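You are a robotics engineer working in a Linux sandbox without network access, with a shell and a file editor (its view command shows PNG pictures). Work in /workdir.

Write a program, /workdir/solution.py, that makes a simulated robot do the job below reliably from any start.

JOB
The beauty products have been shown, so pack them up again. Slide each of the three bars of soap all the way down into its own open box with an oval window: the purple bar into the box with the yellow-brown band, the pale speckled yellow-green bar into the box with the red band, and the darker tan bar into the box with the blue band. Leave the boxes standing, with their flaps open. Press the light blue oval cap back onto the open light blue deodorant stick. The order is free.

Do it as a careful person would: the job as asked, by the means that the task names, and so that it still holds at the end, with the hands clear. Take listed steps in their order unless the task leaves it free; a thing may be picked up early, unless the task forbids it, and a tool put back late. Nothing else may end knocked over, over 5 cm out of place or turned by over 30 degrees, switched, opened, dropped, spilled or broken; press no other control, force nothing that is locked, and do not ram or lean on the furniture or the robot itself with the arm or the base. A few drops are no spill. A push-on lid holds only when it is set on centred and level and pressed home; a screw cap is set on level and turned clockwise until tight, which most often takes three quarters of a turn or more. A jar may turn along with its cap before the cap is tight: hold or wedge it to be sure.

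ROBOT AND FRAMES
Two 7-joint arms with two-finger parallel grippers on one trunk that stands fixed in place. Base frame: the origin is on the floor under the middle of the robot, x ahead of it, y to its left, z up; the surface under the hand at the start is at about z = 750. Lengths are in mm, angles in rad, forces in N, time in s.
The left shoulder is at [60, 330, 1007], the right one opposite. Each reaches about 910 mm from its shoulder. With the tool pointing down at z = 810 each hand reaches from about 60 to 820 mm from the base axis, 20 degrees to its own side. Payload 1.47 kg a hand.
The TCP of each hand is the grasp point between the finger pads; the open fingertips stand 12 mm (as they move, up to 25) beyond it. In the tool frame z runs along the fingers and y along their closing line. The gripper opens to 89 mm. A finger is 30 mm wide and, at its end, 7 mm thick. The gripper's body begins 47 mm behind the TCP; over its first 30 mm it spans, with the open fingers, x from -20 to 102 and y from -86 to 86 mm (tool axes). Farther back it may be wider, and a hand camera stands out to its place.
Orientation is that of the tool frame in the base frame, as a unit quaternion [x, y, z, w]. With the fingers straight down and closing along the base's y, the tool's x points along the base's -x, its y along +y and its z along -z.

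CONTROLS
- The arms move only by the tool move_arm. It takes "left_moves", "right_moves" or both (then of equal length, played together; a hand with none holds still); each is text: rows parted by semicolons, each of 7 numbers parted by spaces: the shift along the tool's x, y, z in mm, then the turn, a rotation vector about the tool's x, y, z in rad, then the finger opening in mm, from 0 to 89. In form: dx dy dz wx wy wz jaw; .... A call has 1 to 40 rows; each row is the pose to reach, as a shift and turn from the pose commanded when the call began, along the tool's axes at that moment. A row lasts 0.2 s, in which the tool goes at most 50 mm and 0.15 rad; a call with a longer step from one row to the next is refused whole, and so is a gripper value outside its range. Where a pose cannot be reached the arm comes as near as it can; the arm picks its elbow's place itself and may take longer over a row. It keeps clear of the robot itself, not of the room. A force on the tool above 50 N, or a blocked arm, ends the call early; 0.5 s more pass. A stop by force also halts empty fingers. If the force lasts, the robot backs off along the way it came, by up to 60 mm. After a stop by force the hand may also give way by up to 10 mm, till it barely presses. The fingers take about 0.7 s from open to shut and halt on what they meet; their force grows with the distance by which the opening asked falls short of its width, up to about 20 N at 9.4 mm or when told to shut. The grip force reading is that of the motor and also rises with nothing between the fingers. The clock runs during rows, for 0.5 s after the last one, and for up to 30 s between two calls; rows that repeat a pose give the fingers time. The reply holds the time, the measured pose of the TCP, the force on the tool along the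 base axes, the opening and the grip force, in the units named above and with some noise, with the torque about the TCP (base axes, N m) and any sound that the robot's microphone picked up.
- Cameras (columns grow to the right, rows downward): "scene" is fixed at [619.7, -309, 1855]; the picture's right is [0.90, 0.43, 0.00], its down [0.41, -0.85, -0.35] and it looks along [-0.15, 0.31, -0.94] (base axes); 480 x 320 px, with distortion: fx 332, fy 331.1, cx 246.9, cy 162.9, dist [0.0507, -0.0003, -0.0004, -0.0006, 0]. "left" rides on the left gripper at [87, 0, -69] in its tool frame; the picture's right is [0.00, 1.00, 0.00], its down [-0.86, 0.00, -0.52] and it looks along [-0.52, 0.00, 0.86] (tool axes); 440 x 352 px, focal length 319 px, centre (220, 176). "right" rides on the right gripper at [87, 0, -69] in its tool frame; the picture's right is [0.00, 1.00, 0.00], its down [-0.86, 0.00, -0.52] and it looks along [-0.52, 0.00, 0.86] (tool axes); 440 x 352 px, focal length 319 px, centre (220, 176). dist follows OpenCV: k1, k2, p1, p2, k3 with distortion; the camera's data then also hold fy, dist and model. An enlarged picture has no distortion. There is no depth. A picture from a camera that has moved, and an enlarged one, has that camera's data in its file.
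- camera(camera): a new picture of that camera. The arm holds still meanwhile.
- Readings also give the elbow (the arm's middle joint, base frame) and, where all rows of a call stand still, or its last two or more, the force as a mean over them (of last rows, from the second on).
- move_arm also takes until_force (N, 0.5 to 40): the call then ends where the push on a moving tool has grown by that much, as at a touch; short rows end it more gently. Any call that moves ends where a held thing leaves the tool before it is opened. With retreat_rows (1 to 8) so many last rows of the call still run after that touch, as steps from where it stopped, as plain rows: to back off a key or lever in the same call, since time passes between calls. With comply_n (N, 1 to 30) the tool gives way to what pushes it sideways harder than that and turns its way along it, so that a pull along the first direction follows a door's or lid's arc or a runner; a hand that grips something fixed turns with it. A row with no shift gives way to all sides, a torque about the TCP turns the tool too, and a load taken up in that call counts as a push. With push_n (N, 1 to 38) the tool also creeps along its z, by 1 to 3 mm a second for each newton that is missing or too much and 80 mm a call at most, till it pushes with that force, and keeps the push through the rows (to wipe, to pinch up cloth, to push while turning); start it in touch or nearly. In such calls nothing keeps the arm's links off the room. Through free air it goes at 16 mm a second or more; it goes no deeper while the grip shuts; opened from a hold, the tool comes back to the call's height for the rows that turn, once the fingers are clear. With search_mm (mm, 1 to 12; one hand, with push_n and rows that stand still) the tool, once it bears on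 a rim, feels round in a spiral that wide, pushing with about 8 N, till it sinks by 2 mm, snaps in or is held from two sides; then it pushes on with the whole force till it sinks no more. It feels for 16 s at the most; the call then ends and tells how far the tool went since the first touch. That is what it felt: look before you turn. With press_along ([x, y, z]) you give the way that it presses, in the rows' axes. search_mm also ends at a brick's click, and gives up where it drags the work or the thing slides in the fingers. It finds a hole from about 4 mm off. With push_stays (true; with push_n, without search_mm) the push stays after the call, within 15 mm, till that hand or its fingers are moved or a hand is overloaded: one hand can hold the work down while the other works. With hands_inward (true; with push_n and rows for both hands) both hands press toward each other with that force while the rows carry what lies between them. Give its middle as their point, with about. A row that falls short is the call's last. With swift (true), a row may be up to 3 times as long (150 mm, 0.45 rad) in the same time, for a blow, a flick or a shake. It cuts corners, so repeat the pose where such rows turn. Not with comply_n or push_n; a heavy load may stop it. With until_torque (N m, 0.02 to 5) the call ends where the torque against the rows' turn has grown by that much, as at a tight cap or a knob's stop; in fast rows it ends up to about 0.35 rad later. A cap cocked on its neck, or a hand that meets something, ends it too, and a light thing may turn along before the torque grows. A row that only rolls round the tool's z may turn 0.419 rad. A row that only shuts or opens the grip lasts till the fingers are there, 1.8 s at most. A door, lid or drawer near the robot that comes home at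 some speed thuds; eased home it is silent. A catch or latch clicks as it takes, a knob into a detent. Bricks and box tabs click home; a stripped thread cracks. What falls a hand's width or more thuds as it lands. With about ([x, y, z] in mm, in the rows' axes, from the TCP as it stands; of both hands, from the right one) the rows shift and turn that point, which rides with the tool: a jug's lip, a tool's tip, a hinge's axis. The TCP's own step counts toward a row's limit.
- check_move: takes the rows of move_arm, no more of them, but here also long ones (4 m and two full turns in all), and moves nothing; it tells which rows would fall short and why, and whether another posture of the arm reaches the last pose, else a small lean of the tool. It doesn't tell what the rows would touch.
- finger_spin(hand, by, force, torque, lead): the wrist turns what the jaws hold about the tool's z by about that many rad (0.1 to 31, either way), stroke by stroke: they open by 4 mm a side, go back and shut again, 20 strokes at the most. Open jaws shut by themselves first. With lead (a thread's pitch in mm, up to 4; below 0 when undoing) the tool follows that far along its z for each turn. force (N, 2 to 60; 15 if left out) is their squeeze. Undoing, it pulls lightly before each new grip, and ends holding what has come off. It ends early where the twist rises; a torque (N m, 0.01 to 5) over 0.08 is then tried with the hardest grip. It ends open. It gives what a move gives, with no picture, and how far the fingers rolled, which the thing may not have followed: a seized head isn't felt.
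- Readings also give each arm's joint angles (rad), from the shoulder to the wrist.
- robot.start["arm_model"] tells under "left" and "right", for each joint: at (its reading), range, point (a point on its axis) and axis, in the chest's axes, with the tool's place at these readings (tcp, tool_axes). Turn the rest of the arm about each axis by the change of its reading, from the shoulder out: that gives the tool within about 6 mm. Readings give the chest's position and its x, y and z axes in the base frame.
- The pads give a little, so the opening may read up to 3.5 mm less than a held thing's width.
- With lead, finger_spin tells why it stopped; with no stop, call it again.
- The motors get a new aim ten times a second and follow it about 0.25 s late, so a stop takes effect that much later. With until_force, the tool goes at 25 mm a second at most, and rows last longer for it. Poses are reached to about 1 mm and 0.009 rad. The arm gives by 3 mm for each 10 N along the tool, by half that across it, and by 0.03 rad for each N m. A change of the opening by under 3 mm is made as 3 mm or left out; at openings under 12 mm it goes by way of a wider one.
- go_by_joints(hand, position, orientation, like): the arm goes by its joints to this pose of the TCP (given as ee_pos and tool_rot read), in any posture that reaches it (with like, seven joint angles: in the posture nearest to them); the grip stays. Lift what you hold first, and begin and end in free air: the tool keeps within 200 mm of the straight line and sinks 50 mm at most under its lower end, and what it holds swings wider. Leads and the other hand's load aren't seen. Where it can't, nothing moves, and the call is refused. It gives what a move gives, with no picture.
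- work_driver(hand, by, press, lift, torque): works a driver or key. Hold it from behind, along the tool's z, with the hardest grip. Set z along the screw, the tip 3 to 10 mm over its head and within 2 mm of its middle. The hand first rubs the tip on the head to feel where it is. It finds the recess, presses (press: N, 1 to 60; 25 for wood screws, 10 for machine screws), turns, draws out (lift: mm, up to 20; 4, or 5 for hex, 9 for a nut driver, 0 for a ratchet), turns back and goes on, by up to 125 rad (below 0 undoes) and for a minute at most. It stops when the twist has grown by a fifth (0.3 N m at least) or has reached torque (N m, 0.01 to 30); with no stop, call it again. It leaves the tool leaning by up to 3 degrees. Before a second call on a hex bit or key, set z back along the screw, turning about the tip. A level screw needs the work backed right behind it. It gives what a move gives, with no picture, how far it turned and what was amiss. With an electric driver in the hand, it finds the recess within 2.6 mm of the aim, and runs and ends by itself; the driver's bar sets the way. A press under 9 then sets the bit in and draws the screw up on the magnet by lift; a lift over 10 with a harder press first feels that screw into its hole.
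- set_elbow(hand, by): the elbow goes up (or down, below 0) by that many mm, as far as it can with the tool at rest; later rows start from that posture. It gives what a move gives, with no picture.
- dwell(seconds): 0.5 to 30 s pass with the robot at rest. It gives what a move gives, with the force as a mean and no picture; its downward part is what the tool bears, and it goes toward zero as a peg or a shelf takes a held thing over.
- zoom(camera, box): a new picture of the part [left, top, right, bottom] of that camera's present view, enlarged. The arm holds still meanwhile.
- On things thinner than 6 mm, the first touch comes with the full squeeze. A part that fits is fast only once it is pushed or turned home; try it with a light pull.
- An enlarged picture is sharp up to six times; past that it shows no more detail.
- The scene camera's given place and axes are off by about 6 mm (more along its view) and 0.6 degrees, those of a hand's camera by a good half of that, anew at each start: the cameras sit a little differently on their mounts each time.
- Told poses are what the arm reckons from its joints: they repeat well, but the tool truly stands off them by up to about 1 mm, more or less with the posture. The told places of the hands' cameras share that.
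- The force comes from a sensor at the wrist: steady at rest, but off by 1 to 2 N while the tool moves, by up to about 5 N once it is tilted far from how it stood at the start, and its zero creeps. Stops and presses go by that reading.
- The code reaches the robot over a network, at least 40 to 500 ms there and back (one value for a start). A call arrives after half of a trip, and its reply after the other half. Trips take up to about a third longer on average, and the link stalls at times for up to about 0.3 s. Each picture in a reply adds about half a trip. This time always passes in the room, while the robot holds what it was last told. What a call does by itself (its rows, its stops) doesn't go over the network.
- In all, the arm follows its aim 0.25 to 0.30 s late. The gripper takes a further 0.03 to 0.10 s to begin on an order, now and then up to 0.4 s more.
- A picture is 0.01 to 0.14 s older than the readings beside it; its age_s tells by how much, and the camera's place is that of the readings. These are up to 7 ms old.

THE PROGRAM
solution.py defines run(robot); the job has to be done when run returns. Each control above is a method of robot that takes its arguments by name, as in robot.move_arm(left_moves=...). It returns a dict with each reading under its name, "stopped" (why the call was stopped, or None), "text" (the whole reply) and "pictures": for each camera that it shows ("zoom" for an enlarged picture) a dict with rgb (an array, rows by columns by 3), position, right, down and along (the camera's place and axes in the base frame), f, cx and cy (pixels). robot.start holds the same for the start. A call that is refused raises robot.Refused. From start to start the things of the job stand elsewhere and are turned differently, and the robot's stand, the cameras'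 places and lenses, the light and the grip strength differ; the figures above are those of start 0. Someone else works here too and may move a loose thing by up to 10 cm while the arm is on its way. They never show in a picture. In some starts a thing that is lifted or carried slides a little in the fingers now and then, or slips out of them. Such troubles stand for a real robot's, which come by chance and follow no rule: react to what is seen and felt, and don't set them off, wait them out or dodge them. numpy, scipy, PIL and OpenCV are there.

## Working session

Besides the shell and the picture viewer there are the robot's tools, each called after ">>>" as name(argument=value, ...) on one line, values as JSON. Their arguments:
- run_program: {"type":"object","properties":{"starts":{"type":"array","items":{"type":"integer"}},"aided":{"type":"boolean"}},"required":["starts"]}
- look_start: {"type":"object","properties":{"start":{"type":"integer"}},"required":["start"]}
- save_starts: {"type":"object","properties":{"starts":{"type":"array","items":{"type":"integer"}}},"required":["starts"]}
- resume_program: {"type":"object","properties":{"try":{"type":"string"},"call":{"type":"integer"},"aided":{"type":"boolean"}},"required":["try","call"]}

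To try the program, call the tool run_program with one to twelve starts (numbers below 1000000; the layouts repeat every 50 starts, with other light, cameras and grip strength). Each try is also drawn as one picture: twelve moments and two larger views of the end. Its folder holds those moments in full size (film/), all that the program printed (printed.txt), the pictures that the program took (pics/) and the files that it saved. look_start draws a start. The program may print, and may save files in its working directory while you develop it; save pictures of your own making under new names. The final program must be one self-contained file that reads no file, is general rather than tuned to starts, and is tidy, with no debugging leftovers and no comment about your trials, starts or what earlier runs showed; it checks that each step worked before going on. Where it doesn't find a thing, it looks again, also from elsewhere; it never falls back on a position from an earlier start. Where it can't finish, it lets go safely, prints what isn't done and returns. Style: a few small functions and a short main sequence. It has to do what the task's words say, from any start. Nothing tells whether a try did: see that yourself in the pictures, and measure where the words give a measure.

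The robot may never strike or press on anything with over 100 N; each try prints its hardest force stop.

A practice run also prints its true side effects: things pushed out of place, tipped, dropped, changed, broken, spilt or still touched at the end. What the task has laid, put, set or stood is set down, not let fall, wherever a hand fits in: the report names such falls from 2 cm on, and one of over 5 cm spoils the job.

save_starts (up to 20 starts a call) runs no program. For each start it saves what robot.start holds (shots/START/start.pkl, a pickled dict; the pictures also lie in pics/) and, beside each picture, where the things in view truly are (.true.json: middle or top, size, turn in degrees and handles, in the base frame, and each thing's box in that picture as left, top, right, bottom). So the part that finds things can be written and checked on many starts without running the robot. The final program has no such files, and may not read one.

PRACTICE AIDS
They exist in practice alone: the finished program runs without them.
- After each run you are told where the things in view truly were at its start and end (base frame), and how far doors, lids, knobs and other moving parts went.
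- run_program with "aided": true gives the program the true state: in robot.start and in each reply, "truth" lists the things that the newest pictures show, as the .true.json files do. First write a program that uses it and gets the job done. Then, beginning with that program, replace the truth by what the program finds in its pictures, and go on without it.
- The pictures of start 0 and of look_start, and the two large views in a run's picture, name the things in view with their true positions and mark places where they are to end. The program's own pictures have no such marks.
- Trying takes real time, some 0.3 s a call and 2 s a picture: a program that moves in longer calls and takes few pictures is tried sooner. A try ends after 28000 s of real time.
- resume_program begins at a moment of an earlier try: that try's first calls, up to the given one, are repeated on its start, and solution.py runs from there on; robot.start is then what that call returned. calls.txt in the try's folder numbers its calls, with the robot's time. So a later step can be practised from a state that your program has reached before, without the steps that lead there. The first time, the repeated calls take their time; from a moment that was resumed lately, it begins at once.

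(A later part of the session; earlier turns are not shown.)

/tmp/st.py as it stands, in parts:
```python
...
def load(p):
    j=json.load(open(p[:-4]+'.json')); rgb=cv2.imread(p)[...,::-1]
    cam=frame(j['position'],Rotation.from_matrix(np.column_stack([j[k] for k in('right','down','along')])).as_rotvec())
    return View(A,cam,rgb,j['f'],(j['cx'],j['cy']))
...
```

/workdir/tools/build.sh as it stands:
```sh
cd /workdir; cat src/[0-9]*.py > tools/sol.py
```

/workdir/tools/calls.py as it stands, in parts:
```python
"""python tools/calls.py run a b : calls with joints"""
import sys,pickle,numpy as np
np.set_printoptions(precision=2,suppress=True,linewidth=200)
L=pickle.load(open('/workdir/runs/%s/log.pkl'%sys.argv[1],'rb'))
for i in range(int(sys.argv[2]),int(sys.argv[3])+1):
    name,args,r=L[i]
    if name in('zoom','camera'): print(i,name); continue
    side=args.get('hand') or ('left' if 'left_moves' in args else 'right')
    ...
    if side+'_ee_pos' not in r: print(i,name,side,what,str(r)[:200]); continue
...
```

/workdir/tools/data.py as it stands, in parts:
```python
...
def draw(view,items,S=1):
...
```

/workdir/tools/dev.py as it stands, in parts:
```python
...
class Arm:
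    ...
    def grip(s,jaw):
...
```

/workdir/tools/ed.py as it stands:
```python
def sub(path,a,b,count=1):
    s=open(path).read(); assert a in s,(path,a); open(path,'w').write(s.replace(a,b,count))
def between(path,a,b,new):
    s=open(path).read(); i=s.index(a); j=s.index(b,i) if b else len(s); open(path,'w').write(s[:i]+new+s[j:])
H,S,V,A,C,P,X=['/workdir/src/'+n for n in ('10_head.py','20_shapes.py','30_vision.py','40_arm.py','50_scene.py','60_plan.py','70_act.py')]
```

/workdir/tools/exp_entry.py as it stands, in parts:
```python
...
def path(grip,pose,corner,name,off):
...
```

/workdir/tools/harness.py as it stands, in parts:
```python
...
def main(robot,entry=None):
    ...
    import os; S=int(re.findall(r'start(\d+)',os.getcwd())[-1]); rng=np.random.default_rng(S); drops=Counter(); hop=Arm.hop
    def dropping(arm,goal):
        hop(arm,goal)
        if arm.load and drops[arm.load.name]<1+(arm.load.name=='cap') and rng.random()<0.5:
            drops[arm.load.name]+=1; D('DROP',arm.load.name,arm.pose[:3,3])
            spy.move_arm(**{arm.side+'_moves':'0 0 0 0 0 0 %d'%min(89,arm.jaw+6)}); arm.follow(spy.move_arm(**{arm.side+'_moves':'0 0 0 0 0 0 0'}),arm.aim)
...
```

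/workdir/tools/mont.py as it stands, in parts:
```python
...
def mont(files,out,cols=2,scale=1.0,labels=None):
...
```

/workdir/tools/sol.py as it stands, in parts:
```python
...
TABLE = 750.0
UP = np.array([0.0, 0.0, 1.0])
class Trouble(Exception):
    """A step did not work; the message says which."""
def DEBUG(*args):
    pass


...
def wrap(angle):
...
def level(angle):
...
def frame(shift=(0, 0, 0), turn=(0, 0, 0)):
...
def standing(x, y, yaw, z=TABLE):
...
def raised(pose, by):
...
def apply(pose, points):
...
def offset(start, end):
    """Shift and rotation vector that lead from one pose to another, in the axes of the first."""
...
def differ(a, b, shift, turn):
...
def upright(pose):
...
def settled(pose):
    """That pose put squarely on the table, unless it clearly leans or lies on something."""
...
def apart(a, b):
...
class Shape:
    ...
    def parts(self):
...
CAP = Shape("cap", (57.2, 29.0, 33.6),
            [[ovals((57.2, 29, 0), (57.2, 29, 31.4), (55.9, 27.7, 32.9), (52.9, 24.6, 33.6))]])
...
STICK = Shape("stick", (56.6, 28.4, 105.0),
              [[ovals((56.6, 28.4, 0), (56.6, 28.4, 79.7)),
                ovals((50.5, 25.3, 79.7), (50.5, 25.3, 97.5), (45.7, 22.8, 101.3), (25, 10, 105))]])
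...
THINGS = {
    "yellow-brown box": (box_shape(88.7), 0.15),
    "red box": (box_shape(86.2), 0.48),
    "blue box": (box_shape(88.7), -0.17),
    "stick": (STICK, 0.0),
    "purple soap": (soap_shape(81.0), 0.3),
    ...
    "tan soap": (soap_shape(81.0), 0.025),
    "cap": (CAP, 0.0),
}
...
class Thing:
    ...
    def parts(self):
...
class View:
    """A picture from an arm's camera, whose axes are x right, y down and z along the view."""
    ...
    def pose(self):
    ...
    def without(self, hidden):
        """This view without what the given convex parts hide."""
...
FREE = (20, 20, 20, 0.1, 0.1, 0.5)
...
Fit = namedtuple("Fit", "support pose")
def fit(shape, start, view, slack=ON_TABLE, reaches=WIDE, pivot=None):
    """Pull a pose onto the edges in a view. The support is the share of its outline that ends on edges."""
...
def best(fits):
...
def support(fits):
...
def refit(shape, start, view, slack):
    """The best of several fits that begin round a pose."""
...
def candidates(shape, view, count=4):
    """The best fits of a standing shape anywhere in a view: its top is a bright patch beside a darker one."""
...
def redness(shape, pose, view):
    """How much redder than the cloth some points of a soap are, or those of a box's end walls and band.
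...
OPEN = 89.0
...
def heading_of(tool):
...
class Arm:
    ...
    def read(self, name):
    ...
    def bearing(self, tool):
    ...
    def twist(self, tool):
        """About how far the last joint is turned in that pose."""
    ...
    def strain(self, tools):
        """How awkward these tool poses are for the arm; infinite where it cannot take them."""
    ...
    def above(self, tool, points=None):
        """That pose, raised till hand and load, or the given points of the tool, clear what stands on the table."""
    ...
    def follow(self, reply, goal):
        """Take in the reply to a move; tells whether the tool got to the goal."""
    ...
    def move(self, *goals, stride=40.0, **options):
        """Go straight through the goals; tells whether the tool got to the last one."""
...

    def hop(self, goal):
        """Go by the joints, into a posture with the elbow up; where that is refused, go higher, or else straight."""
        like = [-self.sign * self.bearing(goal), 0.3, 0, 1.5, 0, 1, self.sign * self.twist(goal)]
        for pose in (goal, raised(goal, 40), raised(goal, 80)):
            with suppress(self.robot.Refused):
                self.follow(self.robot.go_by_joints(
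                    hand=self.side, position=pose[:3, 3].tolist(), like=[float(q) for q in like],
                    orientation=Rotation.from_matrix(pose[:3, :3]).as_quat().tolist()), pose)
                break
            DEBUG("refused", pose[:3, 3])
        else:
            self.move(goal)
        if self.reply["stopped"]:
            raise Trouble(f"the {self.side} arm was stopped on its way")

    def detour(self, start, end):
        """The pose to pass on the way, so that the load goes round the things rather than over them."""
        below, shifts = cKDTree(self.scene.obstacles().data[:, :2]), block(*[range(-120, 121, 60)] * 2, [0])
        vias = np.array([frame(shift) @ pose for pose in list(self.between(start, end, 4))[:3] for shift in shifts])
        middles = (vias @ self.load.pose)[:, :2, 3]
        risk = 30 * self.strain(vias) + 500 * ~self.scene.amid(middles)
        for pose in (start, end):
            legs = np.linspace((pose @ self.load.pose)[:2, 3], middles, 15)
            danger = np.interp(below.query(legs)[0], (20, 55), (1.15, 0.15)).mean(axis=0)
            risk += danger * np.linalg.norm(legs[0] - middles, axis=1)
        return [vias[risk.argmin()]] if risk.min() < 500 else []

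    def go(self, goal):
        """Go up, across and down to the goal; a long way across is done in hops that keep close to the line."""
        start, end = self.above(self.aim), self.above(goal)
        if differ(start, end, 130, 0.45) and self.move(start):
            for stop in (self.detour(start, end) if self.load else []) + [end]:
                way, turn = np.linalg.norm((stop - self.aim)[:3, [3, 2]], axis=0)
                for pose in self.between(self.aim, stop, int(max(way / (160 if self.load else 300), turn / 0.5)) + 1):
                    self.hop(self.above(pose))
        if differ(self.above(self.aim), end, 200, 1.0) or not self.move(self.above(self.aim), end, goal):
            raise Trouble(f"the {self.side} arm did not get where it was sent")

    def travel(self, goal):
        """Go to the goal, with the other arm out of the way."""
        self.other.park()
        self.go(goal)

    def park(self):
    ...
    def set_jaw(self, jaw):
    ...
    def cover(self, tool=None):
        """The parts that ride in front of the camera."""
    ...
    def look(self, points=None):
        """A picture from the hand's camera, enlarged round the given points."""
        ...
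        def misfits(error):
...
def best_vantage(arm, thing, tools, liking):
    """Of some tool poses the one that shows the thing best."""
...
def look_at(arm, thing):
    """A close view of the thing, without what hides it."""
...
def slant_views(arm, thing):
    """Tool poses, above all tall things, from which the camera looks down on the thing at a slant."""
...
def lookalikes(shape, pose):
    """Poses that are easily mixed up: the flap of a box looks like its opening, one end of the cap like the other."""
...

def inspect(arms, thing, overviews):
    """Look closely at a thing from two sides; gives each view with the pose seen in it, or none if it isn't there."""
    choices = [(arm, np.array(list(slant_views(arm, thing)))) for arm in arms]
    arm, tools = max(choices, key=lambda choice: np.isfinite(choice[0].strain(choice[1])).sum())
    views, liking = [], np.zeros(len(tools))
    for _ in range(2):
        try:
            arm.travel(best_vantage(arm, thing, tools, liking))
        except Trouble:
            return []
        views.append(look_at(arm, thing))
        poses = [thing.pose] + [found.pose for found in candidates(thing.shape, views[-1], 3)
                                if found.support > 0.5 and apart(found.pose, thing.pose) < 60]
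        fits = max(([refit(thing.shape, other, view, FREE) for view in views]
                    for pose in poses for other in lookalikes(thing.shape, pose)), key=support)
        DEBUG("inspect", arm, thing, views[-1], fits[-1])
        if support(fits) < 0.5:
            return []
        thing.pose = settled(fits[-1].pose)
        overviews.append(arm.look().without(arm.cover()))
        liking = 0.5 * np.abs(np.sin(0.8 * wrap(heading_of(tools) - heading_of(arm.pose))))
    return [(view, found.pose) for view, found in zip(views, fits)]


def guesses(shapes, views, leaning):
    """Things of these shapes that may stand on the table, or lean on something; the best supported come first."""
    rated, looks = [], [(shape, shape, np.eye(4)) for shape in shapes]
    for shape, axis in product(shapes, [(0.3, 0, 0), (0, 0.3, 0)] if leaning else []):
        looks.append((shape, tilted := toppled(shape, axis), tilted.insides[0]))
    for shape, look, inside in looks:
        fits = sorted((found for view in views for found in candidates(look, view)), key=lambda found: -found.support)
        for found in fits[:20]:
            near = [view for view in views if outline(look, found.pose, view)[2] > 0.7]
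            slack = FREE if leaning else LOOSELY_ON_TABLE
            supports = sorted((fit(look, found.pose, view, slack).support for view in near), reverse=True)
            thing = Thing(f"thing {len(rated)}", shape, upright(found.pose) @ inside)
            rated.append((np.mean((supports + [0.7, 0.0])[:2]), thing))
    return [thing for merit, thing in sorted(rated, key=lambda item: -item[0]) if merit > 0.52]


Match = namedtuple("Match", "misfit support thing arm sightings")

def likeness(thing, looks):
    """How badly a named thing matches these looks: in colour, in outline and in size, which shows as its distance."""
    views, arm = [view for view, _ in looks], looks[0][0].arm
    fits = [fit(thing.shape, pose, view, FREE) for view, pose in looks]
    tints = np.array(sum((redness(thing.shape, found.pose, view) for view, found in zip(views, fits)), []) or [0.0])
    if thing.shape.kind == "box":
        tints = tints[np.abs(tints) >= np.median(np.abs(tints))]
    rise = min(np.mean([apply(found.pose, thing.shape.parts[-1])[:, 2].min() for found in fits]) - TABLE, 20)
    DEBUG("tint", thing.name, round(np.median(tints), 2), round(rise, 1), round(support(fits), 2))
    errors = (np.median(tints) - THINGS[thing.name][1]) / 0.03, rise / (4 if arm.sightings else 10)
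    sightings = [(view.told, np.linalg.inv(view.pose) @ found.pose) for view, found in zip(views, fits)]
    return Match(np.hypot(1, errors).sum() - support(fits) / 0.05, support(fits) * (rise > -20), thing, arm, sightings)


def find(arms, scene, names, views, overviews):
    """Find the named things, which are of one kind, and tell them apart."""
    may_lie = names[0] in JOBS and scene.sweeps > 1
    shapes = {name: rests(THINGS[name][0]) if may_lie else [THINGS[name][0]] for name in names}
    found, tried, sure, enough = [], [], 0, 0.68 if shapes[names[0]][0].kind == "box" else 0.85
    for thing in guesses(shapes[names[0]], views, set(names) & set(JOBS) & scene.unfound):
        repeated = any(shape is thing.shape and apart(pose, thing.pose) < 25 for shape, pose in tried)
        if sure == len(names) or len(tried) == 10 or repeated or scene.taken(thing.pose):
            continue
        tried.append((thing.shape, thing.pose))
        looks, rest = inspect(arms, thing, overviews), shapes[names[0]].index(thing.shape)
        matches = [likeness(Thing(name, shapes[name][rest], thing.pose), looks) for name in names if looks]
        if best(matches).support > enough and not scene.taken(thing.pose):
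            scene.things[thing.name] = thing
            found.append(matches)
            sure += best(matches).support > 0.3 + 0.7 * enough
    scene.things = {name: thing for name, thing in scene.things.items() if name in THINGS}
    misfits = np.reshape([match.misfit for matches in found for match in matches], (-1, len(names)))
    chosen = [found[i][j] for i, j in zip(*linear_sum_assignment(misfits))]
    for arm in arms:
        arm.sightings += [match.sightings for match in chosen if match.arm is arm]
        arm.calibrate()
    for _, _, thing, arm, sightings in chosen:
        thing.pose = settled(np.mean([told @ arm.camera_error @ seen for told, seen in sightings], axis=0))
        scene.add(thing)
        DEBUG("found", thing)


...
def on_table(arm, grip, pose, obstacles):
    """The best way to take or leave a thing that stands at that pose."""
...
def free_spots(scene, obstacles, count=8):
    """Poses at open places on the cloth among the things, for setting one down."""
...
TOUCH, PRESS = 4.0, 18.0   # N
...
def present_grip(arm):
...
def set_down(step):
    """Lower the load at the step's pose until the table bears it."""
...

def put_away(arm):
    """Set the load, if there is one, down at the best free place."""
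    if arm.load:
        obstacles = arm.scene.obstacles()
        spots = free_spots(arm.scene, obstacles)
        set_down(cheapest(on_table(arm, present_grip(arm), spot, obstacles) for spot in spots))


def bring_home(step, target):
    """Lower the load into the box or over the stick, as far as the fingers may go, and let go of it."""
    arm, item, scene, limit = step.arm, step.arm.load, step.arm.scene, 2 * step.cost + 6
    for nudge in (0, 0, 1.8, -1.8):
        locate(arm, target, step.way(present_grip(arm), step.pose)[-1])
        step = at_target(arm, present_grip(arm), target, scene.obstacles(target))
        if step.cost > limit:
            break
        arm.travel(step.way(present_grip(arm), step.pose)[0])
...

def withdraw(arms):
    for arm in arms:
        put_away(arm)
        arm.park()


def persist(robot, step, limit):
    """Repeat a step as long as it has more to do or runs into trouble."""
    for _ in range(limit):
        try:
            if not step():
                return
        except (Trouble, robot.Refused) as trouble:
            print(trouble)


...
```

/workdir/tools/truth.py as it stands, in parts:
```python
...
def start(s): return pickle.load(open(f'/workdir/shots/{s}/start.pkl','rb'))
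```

```bash
cd /workdir; awk '$1>=25 && $1<=75' runs/043_start6132/dbg.txt | grep -E "inspect|tint|found" | cut -c1-190; python tools/mont.py view/a.png 4 0.7 $(ls runs/043_start6132/d0[2-7]*inspect.jpg | head -12); python tools/calls.py 043_start7012 324 332 | cut -c1-220;  python tools/calls.py 043_start6084 229 232 | cut -c1-260
```

```text
32 t53 cpu15 inspect l thing 3 0.85 seen 1.00 [  -5.32   25.99   -2.32   -1.59    5.13 -178.8 ]  vs mint soap box [-1.6  1.  -1.7] dyaw -0.1 tilt 0
36 t60 cpu17 inspect l thing 3 0.92 seen 1.00 [ 6.75 -0.83  4.04 -0.72 -2.93 -0.72]  vs mint soap box [-3.9  6.6  4.6] dyaw -0.9 tilt 0
37 t60 cpu17 tint yellow-brown box 0.52 1.6 0.87
37 t60 cpu17 tint red box 0.53 4.8 0.95
37 t60 cpu17 tint blue box 0.52 1.6 0.87
40 t66 cpu18 inspect l thing 2 0.96 seen 1.00 [ 1.44  0.43  7.01  0.59  0.25 -0.12]  vs oatmeal soap box [-2.3 -0.2  7.7] dyaw 0.1 tilt 0
43 t70 cpu21 inspect l thing 2 0.99 seen 1.00 [ 4.74  0.04  7.19  0.14  0.13 -0.03]  vs oatmeal soap box [ 2.  -2.1  7.8] dyaw 0.1 tilt 0
44 t70 cpu21 tint yellow-brown box -0.16 6.9 0.97
44 t70 cpu21 tint red box -0.16 8.0 0.89
44 t70 cpu21 tint blue box -0.16 6.9 0.97
50 t82 cpu22 inspect r thing 10 0.84 seen 1.00 [-5.5  -0.28  5.94  0.09  0.48  0.46]  vs lavender soap box [-4.8  7.9  6.6] dyaw 0.0 tilt 0
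54 t88 cpu23 inspect r thing 10 0.74 seen 1.00 [ 11.04  23.83 -25.19  -1.9   -2.47 178.46]  vs lavender soap box [ 18.   -2.6 -24.6] dyaw -0.6 tilt 0
55 t88 cpu23 tint yellow-brown box 0.16 -10.7 0.67
55 t88 cpu23 tint red box 0.16 -7.9 0.64
55 t88 cpu23 tint blue box 0.16 -10.7 0.67
59 t95 cpu24 inspect r thing 15 0.60 seen 1.00 [ 0.64  5.25 10.03 -1.06 -0.56  0.03]  vs mint soap box [ 219.8 -486.8   10.7] dyaw -47.3 tilt 0
62 t97 cpu26 inspect r thing 15 0.72 seen 1.00 [  41.02  -21.22  -16.1    -1.56   -3.57 -178.31]  vs mint soap [537.6 -72.9 -10.5] dyaw 60.4 tilt 0
63 t97 cpu26 tint yellow-brown box -0.13 -8.3 0.72
63 t97 cpu26 tint red box -0.13 -7.9 0.71
63 t97 cpu26 tint blue box -0.13 -8.3 0.72
68 t106 cpu27 inspect l thing 19 0.45 seen 0.95 [ 25.07  11.54  75.29   7.77   8.96 177.87]  vs deodorant stick [288.5 383.   56.6] dyaw -82.4 tilt 0
68 t106 cpu27 found red box  vs mint soap box [0.1 0.2 0.6] dyaw -0.4 tilt 0
68 t106 cpu27 found blue box  vs oatmeal soap box [0.5 0.4 0.6] dyaw 0.1 tilt 0
68 t106 cpu27 found yellow-brown box  vs mint soap [516.6 -68.8   5.6] dyaw 60.1 tilt 0
71 t114 cpu31 inspect l thing 1 0.98 seen 1.00 [-0.85  0.95  0.03 -0.07  0.77  1.69]  vs deodorant stick [0.1 0.5 0.5] dyaw 0.6 tilt 0
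75 t120 cpu31 inspect l thing 1 0.99 seen 1.00 [ 0.57 -0.33 -0.57 -0.39  0.08 -0.71]  vs deodorant stick [ 0.1  0.4 -0.1] dyaw -0.1 tilt 0
324 move_ l 36 rows last [-31.01  -7.88  16.47  -0.1   -0.    -0.19   0.  ] -> [895. 204. 878.] q [-0.22  1.32  0.67  0.73  0.49  0.64 -1.46] w57  
325 move_ l 18 rows last [-15.88   0.01   8.48  -0.     0.     0.     0.  ] -> [896. 203. 874.] q [-0.23  1.34  0.69  0.72  0.49  0.64 -1.49] w57  
326 move_ l 1 rows last [ 0.   0.   0.  -0.   0.  -0.  65.2] -> [896. 203. 874.] q [-0.23  1.33  0.69  0.73  0.49  0.64 -1.49] w65  
327 move_ l 3 rows last [ 26.66  -0.14 -13.75  -0.     0.    -0.    65.2 ] -> [895. 204. 890.] q [-0.23  1.3   0.67  0.73  0.48  0.65 -1.45] w65  
328 move_ l 5 rows last [154.65   0.02 -82.85   0.     0.    -0.    65.2 ] -> [ 894.  203. 1042.] q [-0.13  1.22  0.6   0.41  0.38  0.92 -1.15] w65  ['left hand out of reach, approached as far as the arm can: row 5 (row 
329 move_ l 1 rows last [ 20.7   -0.03 -11.05   0.    -0.    -0.    65.2 ] -> [ 892.  204. 1053.] q [-0.15  1.21  0.69  0.42  0.27  0.92 -1.11] w65  ['left hand out of reach, approached as far as the arm can: row 1 (row 
330 move_ l 1 rows last [10.23 -0.04 -5.51 -0.    0.    0.   65.2 ] -> [ 890.  203. 1063.] q [-0.13  1.22  0.69  0.38  0.26  0.95 -1.09] w65  
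331 go_by l [868. 190. 987.] -> [868. 189. 986.] q [-0.24  0.87  0.5   1.31 -0.83  0.05  0.41] w65  
332 go_by l [843. 176. 909.] -> [843. 176. 907.] q [ 0.64  0.92 -0.61  1.36 -0.57  0.21  1.26] w65  
229 move_ l 3 rows last [-47.07  -0.29  24.02   0.     0.    -0.    47.  ] -> [882. 548. 856.] q [-0.55  1.28  0.47  0.79  0.81  0.54 -1.57] w47  
230 zoom
231 move_ l 11 rows last [-36.72   0.35  20.75  -0.    -0.     0.    47.  ] -> [883. 546. 817.] q [-0.52  1.38  0.47  0.69  0.79  0.54 -1.58] w47 stopped in row 11 (left hand): the force on the tool changed 
232 move_ l 6 rows last [ 33.99  -0.49 -19.82   0.     0.01  -0.    47.  ] -> [882. 548. 856.] q [-0.56  1.28  0.49  0.79  0.81  0.53 -1.58] w47  
```

View /workdir/view/a.png

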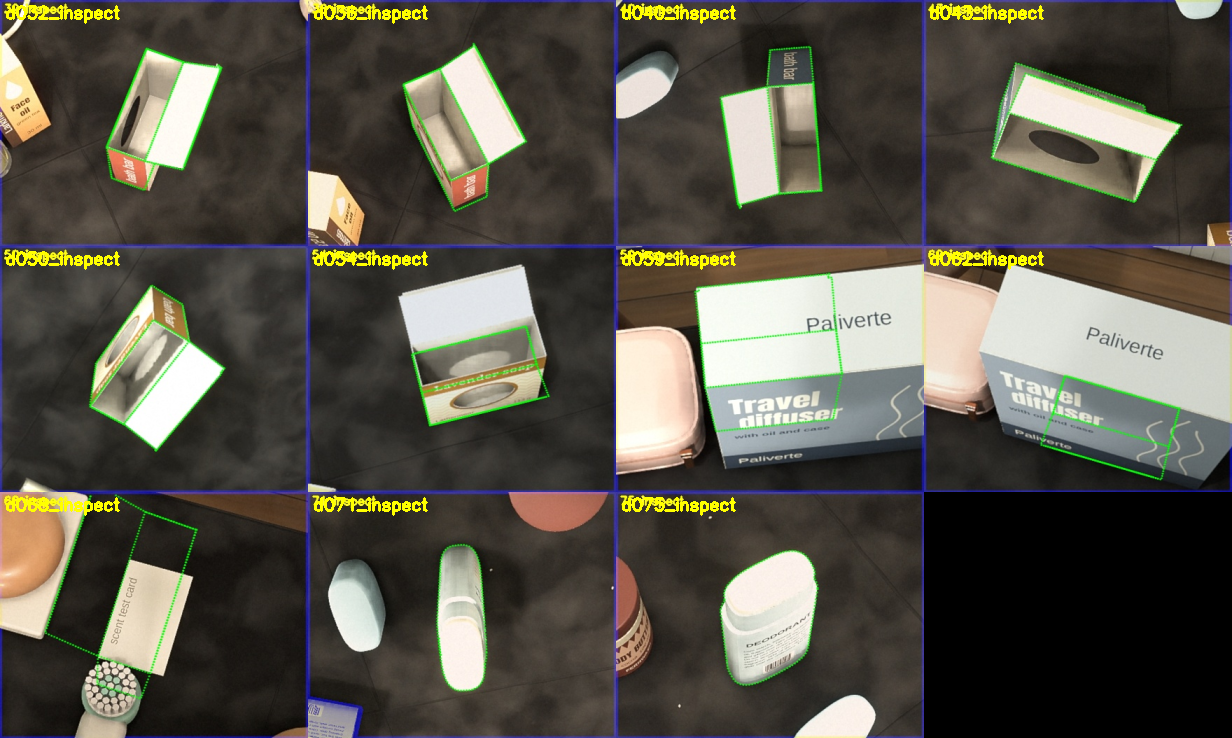

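```bash
cd /workdir; cat > /tmp/rp.py <<'EOF'
import sys,pickle; sys.path.insert(0,'/workdir/tools')
from sol import *
np.set_printoptions(precision=1,suppress=True)
class A: camera_error=np.eye(4)
L=pickle.load(open('/workdir/runs/043_start6132/log.pkl','rb'))
def view(n):
    p=L[n][2]['pictures']['zoom']; cam=frame(p['position'],Rotation.from_matrix(np.column_stack([p[k] for k in('right','down','along')])).as_rotvec())
    return View(A,cam,p['rgb'],p['f'],(p['cx'],p['cy']))
v=[view(50),view(54)]; shape=THINGS['yellow-brown box'][0]; true=standing(542,-53,np.radians(-91))
def show(f): return '%.2f %s'%(f.support,offset(true,f.pose)*(1,1,1,57,57,57))
f1=refit(shape,true,v[0],FREE); print('v1 from truth',show(f1)); print('v2 from truth',show(refit(shape,true,v[1],FREE)))
p=settled(f1.pose); print('v2 from v1',show(fit(shape,p,v[1],FREE)),show(refit(shape,p,v[1],FREE)))
for c in candidates(shape,v[1],3): print('cand',show(c),[[show(refit(shape,o,w,FREE)) for w in v] for o in lookalikes(shape,c.pose)])
print([show(refit(shape,lookalikes(shape,p)[1],w,FREE)) for w in v])
print(v[0].pose[:3,3],v[1].pose[:3,3])
EOF
python /tmp/rp.py; grep calibrate runs/043_start6132/dbg.txt | tail -2
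```

```text
v1 from truth 0.84 [-8.1 -4.9  5.9  0.1  0.5  0. ]
v2 from truth 0.85 [ 1.8  3.6 10.8  0.3 -0.6 -0.2]
v2 from v1 0.31 [  1.6   0.  -39.  -13.6   0.   -1.6] 0.45 [ 1.9  6.   6.7  7.1 -0.8 -0.7]
cand 0.35 [  1.6   5.5  -1.8  -0.3   0.3 177.5] [['0.37 [  5.6   8.6  -8.6  -8.2   1.9 177.4]', '0.73 [  2.8  19.  -25.2  -1.7  -2.5 178.5]'], ['0.84 [-8.1 -4.9  5.9  0.1  0.5  0. ]', '0.85 [ 1.8  3.6 10.8  0.3 -0.6 -0.2]'], ['0.35 [ -6.8 -24.6   4.9  -3.6  -0.    1.2]', '0.40 [ -6.7 -16.7   4.5  16.9   5.7   2.1]']]
cand 0.34 [ 3.  22.6 -0.7 -0.   0.  88.5] [['0.28 [  5.1  28.3 -12.   -1.5  -4.2  85.9]', '0.38 [ 8.4 20.7 -1.8 -6.8  0.5 88.5]'], ['0.24 [ -5.4  27.9 -10.3  -0.5   3.5 -90.4]', '0.37 [ -3.9   6.6  16.   -6.9  -7.  -93.7]'], ['0.28 [-32.6  25.9  -3.1  -1.    0.5 -92.3]', '0.45 [-26.5   9.8  12.7  -4.1  -5.7 -90.6]']]
cand 0.39 [-26.6  22.7  -1.    0.3  -0.4 -90.8] [['0.28 [-33.7  24.9   0.9  -0.7   0.4 -92.4]', '0.44 [-26.5   9.8  12.7  -4.   -5.6 -90.6]'], ['0.21 [-21.4  19.6 -29.5   1.    1.4  89.5]', '0.28 [-26.9   9.6  20.5   1.3  -2.7  88.5]'], ['0.28 [  4.3  27.9 -10.1  -1.3  -4.4  86.1]', '0.38 [ 7.8 13.  10.9 -1.2 -4.9 88.4]']]
['0.61 [ -8.1  -4.8   6.3   0.5  -5.6 178.9]', '0.74 [  2.9  19.  -25.2  -1.8  -2.5 178.5]']
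[ 428.6  125.4 1163.4] [ 345.     3.2 1199.5]
377 t620 cpu142 calibrate left [-3.56 -3.87  5.43  0.15  0.26  0.05]
410 t676 cpu145 calibrate right [ 1.95  2.43  9.37 -0.39 -0.28 -0.13]
```

```bash
cd /workdir; cat > tools/pairs.py <<'EOF'
"""Offline: inspect's fitting on recorded view pairs of boxes, with extra camera error."""
import sys,glob,re,pickle,os,time; sys.path.insert(0,'/workdir/tools')
from sol import *
import sol
num=lambda s:np.array([float(x) for x in s.split()])
N={'lavender soap box':'yellow-brown box','mint soap box':'red box','oatmeal soap box':'blue box'}
if not os.path.exists('/tmp/pairs.pkl'):
    out=[]
    for d in sorted(glob.glob('/workdir/runs/0[34]*')):
        if d.split('/')[-1][:3] not in('039','040','043'): continue
        L=pickle.load(open(d+'/log.pkl','rb')); prev=None
        for l in open(d+'/dbg.txt'):
            w=l.split()
            if w[3]=='found': break
            m=re.search(r'vs (\w+ soap box) \[([^\]]*)\]',l)
            if w[3]=='inspect' and m and np.abs(num(m[2])).max()<30:
                r=L[int(w[0])][2]; p=r['pictures']['zoom']; t=[t for t in r['truth'] if t['name']==m[1] and 'centre' in t]
                if not t: continue
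                cam=frame(p['position'],Rotation.from_matrix(np.column_stack([p[k] for k in('right','down','along')])).as_rotvec())
                e=(cam,p['rgb'],p['f'],(p['cx'],p['cy']))
                if prev and prev[0]==w[6]: out.append(dict(run=d.split('/')[-1],name=N[m[1]],views=[prev[1],e],true=standing(*t[0]['centre'][:2],np.radians(t[0]['yaw']))))
                prev=(w[6],e)
    pickle.dump(out,open('/tmp/pairs.pkl','wb')); print(len(out))
D=pickle.load(open('/tmp/pairs.pkl','rb'))
def old(shape,pose,views):
    poses=[pose]+[f.pose for f in candidates(shape,views[-1],3) if f.support>0.5 and apart(f.pose,pose)<60]
    return max(([refit(shape,o,v,FREE) for v in views] for p in poses for o in lookalikes(shape,p)),key=support)
def nofilter(shape,pose,views):
    poses=[pose]+[f.pose for f in candidates(shape,views[-1],3) if apart(f.pose,pose)<60]
    return max(([refit(shape,o,v,FREE) for v in views] for p in poses for o in lookalikes(shape,p)),key=support)
def refit3(shape,start,view,slack):
    found=fit(shape,start,view,slack)
    nudges=[] if found.support>0.8 else [10*level(a*np.pi/3)+UP*z for a in range(6) for z in((-6,6)[a%2],)]+[UP*10,UP*-10]
    return best([found]+[fit(shape,start@frame(n),view,slack) for n in nudges])
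def wide(shape,pose,views):
    poses=[pose]+[f.pose for f in candidates(shape,views[-1],3) if apart(f.pose,pose)<60]
    return max(([refit3(shape,o,v,FREE) for v in views] for p in poses for o in lookalikes(shape,p)),key=support)
def cross(shape,pose,views):
    fits=nofilter(shape,pose,views)
    return [best([f,refit(shape,best(fits).pose,v,FREE)]) for f,v in zip(fits,views)]
shape=THINGS['yellow-brown box'][0]
for method in sys.argv[1:]:
    rng=np.random.default_rng(1); bad=[]; gaps=[]; t=time.process_time()
    for k,e in enumerate(D):
        class A: camera_error=frame(rng.normal(0,(4,4,5)),rng.normal(0,.005,3))
        views=[View(A,*v) for v in e['views']]
        pose=e['true']@frame(np.r_[rng.normal(0,7,2),0],UP*rng.normal(0,.06)); pose=lookalikes(shape,pose)[rng.choice([0,0,0,2])]
        for n in(1,2):
            fits=eval(method)(shape,pose,views[:n]); pose=settled(fits[-1].pose)
            if support(fits)<.5: break
        ok=n==2 and support(fits)>.6 and all(not differ(e['true'],f.pose,32,.08) for f in fits)
        if ok: gaps.append(np.abs(offset(fits[0].pose,fits[1].pose))[:3].max())
        else: bad.append('%d:%.2f/%d'%(k,support(fits),n))
    print(method,'bad',len(bad),'of',len(D),bad,'gaps',np.percentile(gaps,[50,90,100]).round(),'cpu %.1f each'%((time.process_time()-t)/len(D)),flush=True)
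EOF
python tools/pairs.py; timeout 560 python tools/pairs.py old > /tmp/t1.txt & timeout 560 python tools/pairs.py nofilter > /tmp/t2.txt; wait; cat /tmp/t1.txt /tmp/t2.txt
```

```text
60
old bad 3 of 60 ['3:0.76/2', '19:0.70/2', '39:0.59/2'] gaps [ 8. 13. 18.] cpu 2.4 each
nofilter bad 4 of 60 ['3:0.76/2', '11:0.76/2', '19:0.70/2', '39:0.59/2'] gaps [ 8. 13. 18.] cpu 3.1 each
```

```bash
cd /workdir; timeout 570 python tools/pairs.py wide > /tmp/t1.txt & timeout 570 python tools/pairs.py cross > /tmp/t2.txt; wait; cat /tmp/t1.txt /tmp/t2.txt
```

```text
wide bad 7 of 60 ['3:0.76/2', '5:0.81/2', '19:0.70/2', '23:0.84/2', '26:0.87/2', '39:0.67/2', '47:0.86/2'] gaps [ 8. 16. 21.] cpu 5.8 each
cross bad 3 of 60 ['3:0.76/2', '11:0.76/2', '19:0.70/2'] gaps [ 8. 13. 20.] cpu 3.8 each
```

```bash
cd /workdir; cat > /tmp/pv.py <<'EOF'
import sys; sys.argv=sys.argv[:1]; sys.path.insert(0,'/workdir/tools')
from pairs import *
from data import draw
from mont import mont
np.set_printoptions(precision=1,suppress=True)
rng=np.random.default_rng(1); ims=[];lab=[]
for k,e in enumerate(D):
    class A: camera_error=frame(rng.normal(0,(4,4,5)),rng.normal(0,.005,3))
    views=[View(A,*v) for v in e['views']]
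    pose=e['true']@frame(np.r_[rng.normal(0,7,2),0],UP*rng.normal(0,.06)); pose=lookalikes(shape,pose)[rng.choice([0,0,0,2])]
    if k not in(3,11,19,39,5,23): continue
    for n in(1,2): fits=(wide if k in(5,23) else nofilter)(shape,pose,views[:n]); pose=settled(fits[-1].pose)
    for f,v in zip(fits,views):
        t=refit(shape,e['true'],v,FREE)
        print(k,e['run'],e['name'],'%.2f'%f.support,offset(e['true'],f.pose)*(1,1,1,57,57,57),'| from truth %.2f'%t.support,offset(e['true'],t.pose)*(1,1,1,57,57,57))
        ims.append(draw(v,[(shape,f.pose)]));lab.append(k)
mont(ims,'/workdir/view/a.png',4,.7,lab)
EOF
python /tmp/pv.py
```

```text
3 039_start5023 yellow-brown box 0.77 [   7.3   -7.5   64.3   -2.4    4.8 -178.7] | from truth 0.95 [  7.9 -10.2   2.4   0.   -0.5  -0.6]
3 039_start5023 yellow-brown box 0.75 [ -1.    6.3  13.8  -1.3  -2.  178.3] | from truth 0.95 [-0.7  8.   9.4  0.5  0.5 -0.2]
5 039_start5024 red box 0.79 [ 8.4 15.1 -7.7  4.7 -0.6  0.2] | from truth 0.79 [ 7.3  6.2 -0.7  0.3 -3.3 -1. ]
5 039_start5024 red box 0.83 [ 8.9 -6.  -0.3 -0.  -4.3  1.3] | from truth 0.83 [ 8.9 -6.1 -0.6 -0.1 -4.1  1.3]
11 039_start5027 yellow-brown box 0.54 [ -8.1 -13.1  25.9  -6.7  11.2  -5.6] | from truth 0.97 [-1.7 10.2 -2.4  1.   0.1 -0.5]
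11 039_start5027 yellow-brown box 0.97 [ 8.5 -6.6 -1.4 -0.3 -0.6 -0.6] | from truth 0.76 [ 6.7  0.1 -5.5  3.8  0.1 -0.5]
19 039_start5031 blue box 0.44 [ -8.4 -32.7  -7.8 -11.4   2.6   1.2] | from truth 0.96 [ -7.   11.4 -10.4   0.5   0.5  -0.2]
19 039_start5031 blue box 0.96 [ -3.2  -8.6 -16.2  -0.2   0.3  -0.7] | from truth 0.59 [  4.2  -8.6 -16.1  -0.   -0.1  -0.7]
23 040_start5033 red box 0.82 [ 7.4 -0.7  9.1  0.6 -4.7 -0.8] | from truth 0.82 [ 7.4 -0.7  9.   0.6 -4.7 -0.8]
23 040_start5033 red box 0.85 [-3.1  3.7 -8.8 -1.7 -0.4 -0.1] | from truth 0.77 [ -3.2   4.2 -10.   -0.7  -0.5  -0.2]
39 040_start5047 red box 0.89 [  0.4  13.1 -13.1  -0.2  -1.2  -1.4] | from truth 0.89 [  0.4  13.1 -13.1  -0.2  -1.1  -1.4]
39 040_start5047 red box 0.29 [-0.4  5.1  2.8  2.7 -5.7 -2.6] | from truth 0.91 [ -1.5 -20.7 -25.2  -3.4  -2.6   0.3]
```

View /workdir/view/a.png

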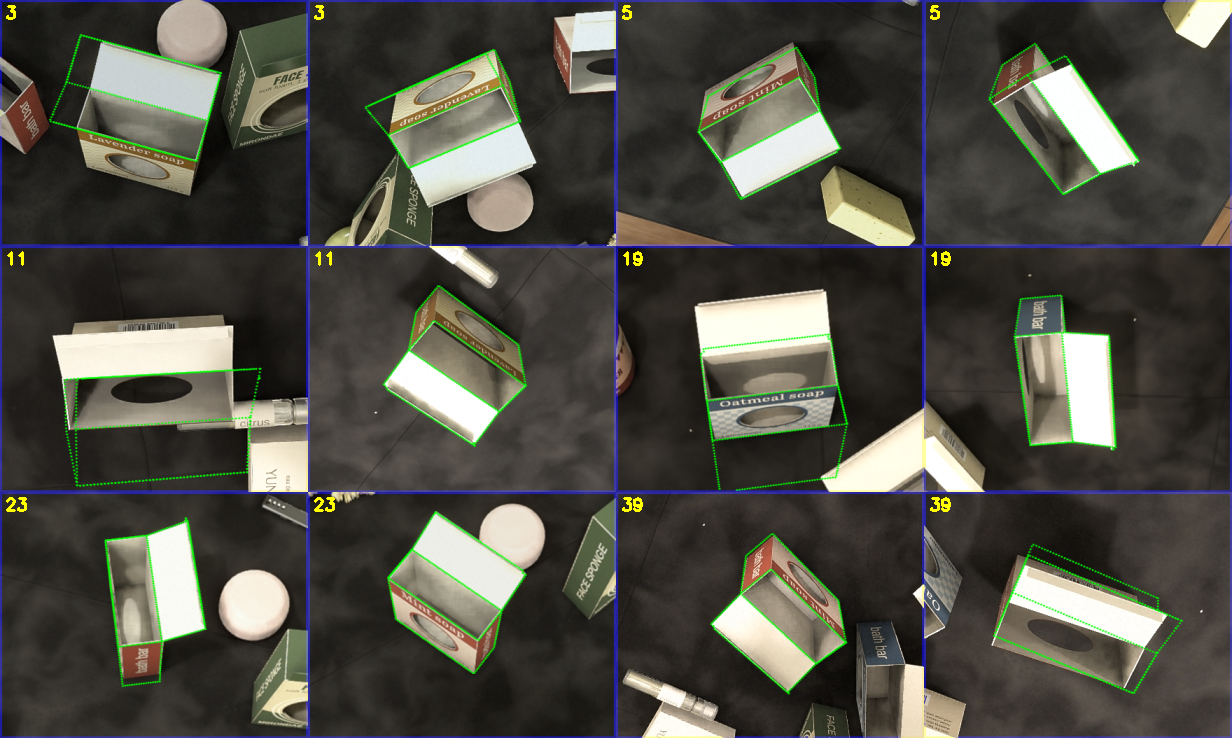

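```bash
cd /workdir; python - <<'EOF'
s=open('tools/pairs.py').read()
s=s.replace("shape=THINGS['yellow-brown box'][0]\nfor method","""OPT=[]
def paired(shape,pose,views,R=refit):
    if len(views)==1: OPT.clear()
    OPT.append([])
    poses=[pose]+[f.pose for f in candidates(shape,views[-1],3) if apart(f.pose,pose)<60]
    for v,o in zip(views,OPT): o+=[R(shape,q,v,FREE) for p in poses for q in lookalikes(shape,p)]
    return max((f for f in product(*OPT) if not differ(f[0].pose,f[-1].pose,30,.2) and not differ(upright(f[0].pose),f[0].pose,35,.5)),key=support,default=[Fit(0,pose)])
def paired3(shape,pose,views): return paired(shape,pose,views,refit3)
shape=THINGS['yellow-brown box'][0]
for method""").replace("not differ(e['true'],f.pose,32,.08)","not differ(e['true'],f.pose,32,.1)")
open('tools/pairs.py','w').write(s)
EOF
timeout 570 python tools/pairs.py paired > /tmp/t1.txt & timeout 570 python tools/pairs.py paired3 > /tmp/t2.txt; wait; cat /tmp/t1.txt /tmp/t2.txt
```

```text
paired bad 0 of 60 [] gaps [ 9. 17. 22.] cpu 4.2 each
paired3 bad 0 of 60 [] gaps [ 8. 17. 26.] cpu 6.8 each
```

```bash
cd /workdir; for k in "stick" "cap"; do grep -h " tint $k " runs/0{35,39,40,43}*/dbg.txt | awk '$NF>0.85{print $(NF-2)}' | sort -n | awk '{a[NR]=$1}END{print a[1],a[2],a[int(NR/2)],a[NR-1],a[NR],NR}'; done; grep -h " tint purple" runs/04[03]*/dbg.txt | awk '$NF>0.85{print $(NF-2)}' | sort -n | uniq -c | awk '{printf "%s:%s ",$2,$1}'; echo; grep -h " tint red" runs/0{35,39,40,43}*/dbg.txt | awk '$NF>0.68{print $(NF-2)}' | sort -n | uniq -c | awk '{printf "%s:%s ",$2,$1}'; echo;  grep -h " tint red" runs/0{35,39,40,43}*/dbg.txt | awk '{print $NF}' | sort -n | uniq -c | awk '{printf "%s:%s ",$2,$1}'
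```

```text
-0.27 -0.12 -0.1 -0.04 -0.02 41
-0.21 -0.2 -0.17 -0.04 -0.03 44
-0.07:2 -0.06:4 -0.05:6 -0.04:10 -0.03:4 0.0:1 0.01:5 0.02:11 0.03:9 0.04:3 0.05:1 0.26:3 0.27:6 0.28:1 0.29:4 0.3:4 0.31:10 0.32:1 0.34:4 
-0.21:4 -0.2:7 -0.19:10 -0.18:5 -0.17:2 -0.16:8 -0.15:3 -0.14:2 -0.13:2 -0.12:1 -0.1:1 -0.09:1 0.0:2 0.13:6 0.14:2 0.15:12 0.16:15 0.17:6 0.19:1 0.31:1 0.36:1 0.41:1 0.46:1 0.47:2 0.49:3 0.5:2 0.51:6 0.52:5 0.53:4 0.54:3 0.55:3 0.56:2 0.57:5 0.58:3 0.59:1 0.6:2 
0.49:1 0.64:1 0.68:2 0.69:1 0.71:1 0.73:1 0.74:1 0.75:2 0.76:1 0.77:6 0.78:3 0.79:5 0.8:3 0.81:5 0.82:5 0.83:5 0.84:7 0.85:5 0.86:8 0.87:9 0.88:12 0.89:8 0.9:4 0.91:5 0.92:5 0.93:7 0.94:4 0.95:3 0.96:5 0.97:5 0.98:5 0.99:4 
```

```bash
cd /workdir; cp -r src /tmp/src_v3; cat > /tmp/e5.py <<'EOF'
import sys; sys.path.insert(0,'/workdir/tools')
from ed import *
sub(S,'"stick": (STICK, 0.0)','"stick": (STICK, -0.1)'); sub(S,'"cap": (CAP, 0.0)','"cap": (CAP, -0.13)')
between(C,'def inspect(','def guesses(','''def agreeing_fits(thing, views, options):
    """Add fits from the newest view's candidates to each view's options; gives the best ones that agree on a pose."""
    near = [found.pose for found in candidates(thing.shape, views[-1], 3) if apart(found.pose, thing.pose) < 60]
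    starts = [start for pose in [thing.pose, *near] for start in lookalikes(thing.shape, pose)]
    for view, fits in zip(views, options):
        fits += [refit(thing.shape, start, view, FREE) for start in starts]
    agreeing = [fits for fits in product(*options[:len(views)]) if not differ(fits[0].pose, fits[-1].pose, 30, 0.2)]
    return max(agreeing, key=support, default=[Fit(0.0, thing.pose)])


def inspect(arms, thing, overviews):
    """Look closely at a thing from two sides; gives each view with the pose seen in it, or none if it isn't there."""
    choices = [(arm, np.array(list(slant_views(arm, thing)))) for arm in arms]
    arm, tools = max(choices, key=lambda choice: np.isfinite(choice[0].strain(choice[1])).sum())
    views, options, liking = [], ([], []), np.zeros(len(tools))
    for _ in options:
        try:
            arm.travel(best_vantage(arm, thing, tools, liking))
        except Trouble:
            return []
        views.append(look_at(arm, thing))
        fits = agreeing_fits(thing, views, options)
        DEBUG("inspect", arm, thing, views[-1], fits[-1])
        if support(fits) < 0.5:
            return []
        thing.pose = settled(fits[-1].pose)
        overviews.append(arm.look().without(arm.cover()))
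        liking = 0.5 * np.abs(np.sin(0.8 * wrap(heading_of(tools) - heading_of(arm.pose))))
    return [(view, found.pose) for view, found in zip(views, fits)]


''')
between(C,'def likeness(','def find(','''def likeness(thing, looks):
    """How badly a named thing matches these looks: in colour, in outline and in size, which shows as its distance.
    What cannot be that thing gets neither support nor a misfit below zero."""
    views, arm, usual = [view for view, _ in looks], looks[0][0].arm, THINGS[thing.name][1]
    fits = [fit(thing.shape, pose, view, FREE) for view, pose in looks]
    tints = np.array(sum((redness(thing.shape, found.pose, view) for view, found in zip(views, fits)), []) or [usual])
    if thing.shape.kind == "box":
        tints = tints[np.abs(tints) >= np.median(np.abs(tints))]
    rise = min(np.mean([apply(found.pose, thing.shape.parts[-1])[:, 2].min() for found in fits]) - TABLE, 20)
    DEBUG("tint", thing.name, round(np.median(tints), 2), round(rise, 1), round(support(fits), 2))
    errors = (np.median(tints) - usual) / 0.03, rise / (4 if arm.sightings else 10)
    backing = support(fits) * (rise > -20 and abs(errors[0]) < 7)
    sightings = [(view.told, np.linalg.inv(view.pose) @ found.pose) for view, found in zip(views, fits)]
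    return Match(min(np.hypot(1, errors).sum() - backing / 0.05, 0), backing, thing, arm, sightings)


''')
sub(C,'''    chosen = [found[i][j] for i, j in zip(*linear_sum_assignment(misfits))]
''','''    chosen = [found[i][j] for i, j in zip(*linear_sum_assignment(misfits)) if misfits[i, j] < 0]
''')
between(A,'    def hop(self, goal):','    def detour(','''    def hop(self, goal, like=None):
        """Go by the joints, into a posture with the elbow up; where that is refused, go higher, or else straight."""
        like = like or [-self.sign * self.bearing(goal), 0.3, 0, 1.5, 0, 1, self.sign * self.twist(goal)]
        for pose in (goal, raised(goal, 40), raised(goal, 80)):
            with suppress(self.robot.Refused):
                self.follow(self.robot.go_by_joints(
                    hand=self.side, position=pose[:3, 3].tolist(), like=[float(q) for q in like],
                    orientation=Rotation.from_matrix(pose[:3, :3]).as_quat().tolist()), pose)
                break
            DEBUG("refused", pose[:3, 3])
        else:
            self.move(goal)
        if self.reply["stopped"]:
            raise Trouble(f"the {self.side} arm was stopped on its way")

''')
between(A,'    def go(self, goal):','    def travel(','''    def go(self, goal):
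        """Go up, across and down to the goal; a long way across is done in hops that keep close to the line.
        If the arm gets stuck with a load, it backs out through the postures by which it came."""
        start, end, trail = self.above(self.aim), self.above(goal), []
        if differ(start, end, 130, 0.45) and self.move(start):
            for stop in (self.detour(start, end) if self.load else []) + [end]:
                way, turn = np.linalg.norm((stop - self.aim)[:3, [3, 2]], axis=0)
                for pose in self.between(self.aim, stop, int(max(way / (160 if self.load else 300), turn / 0.5)) + 1):
                    trail.append((self.aim, list(self.read("joint angles"))))
                    self.hop(self.above(pose))
        if differ(self.above(self.aim), end, 200, 1.0) or not self.move(self.above(self.aim), end, goal):
            while self.load and trail:
                self.hop(*trail.pop())
            raise Trouble(f"the {self.side} arm did not get where it was sent")

''')
between(X,'def put_away(arm):','def bring_home(','''def put_away(arm):
    """Set the load, if there is one, down at the best free place for which a leant hand need not swing round far."""
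    def cost(step):
        return step.cost + 2 * np.linalg.norm((step.pose @ step.grip.tool - arm.pose)[:3, 2])

    if arm.load:
        obstacles = arm.scene.obstacles()
        spots = free_spots(arm.scene, obstacles)
        set_down(min((on_table(arm, present_grip(arm), spot, obstacles) for spot in spots), key=cost))


''')
between(X,'def withdraw(arms):','def persist(','''def withdraw(arms):
    """Park both hands empty; a load that cannot be put away is lowered where it is, till something bears it."""
    for arm in arms:
        with suppress(Trouble):
            put_away(arm)
        if arm.load:
            arm.move(raised(arm.aim, TABLE - arm.aim[2, 3]), stride=4, until_force=TOUCH)
            arm.set_jaw(OPEN)
        arm.park()


''')
sub('/workdir/tools/harness.py','''    def dropping(arm,goal):
        hop(arm,goal)''','''    def dropping(arm,goal,like=None):
        hop(arm,goal,like)''')
EOF
python /tmp/e5.py; sh tools/build.sh; python - <<'EOF'
s=open('/workdir/tools/pairs.py').read()
s=s.replace("def paired3(","""O2=[None]
def real(shape,pose,views):
    if len(views)==1: O2[0]=([],[])
    return agreeing_fits(Thing('x',shape,pose),views,O2[0])
def paired3(""").replace("default_rng(1)","default_rng(int(os.environ.get('SEED',1)))")
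open('/workdir/tools/pairs.py','w').write(s)
EOF
timeout 570 python tools/pairs.py real > /tmp/t1.txt & SEED=2 timeout 570 python tools/pairs.py real > /tmp/t2.txt; wait; cat /tmp/t1.txt /tmp/t2.txt
```

```text
real bad 0 of 60 [] gaps [ 9. 17. 22.] cpu 4.5 each
real bad 0 of 60 [] gaps [11. 17. 27.] cpu 4.5 each
```

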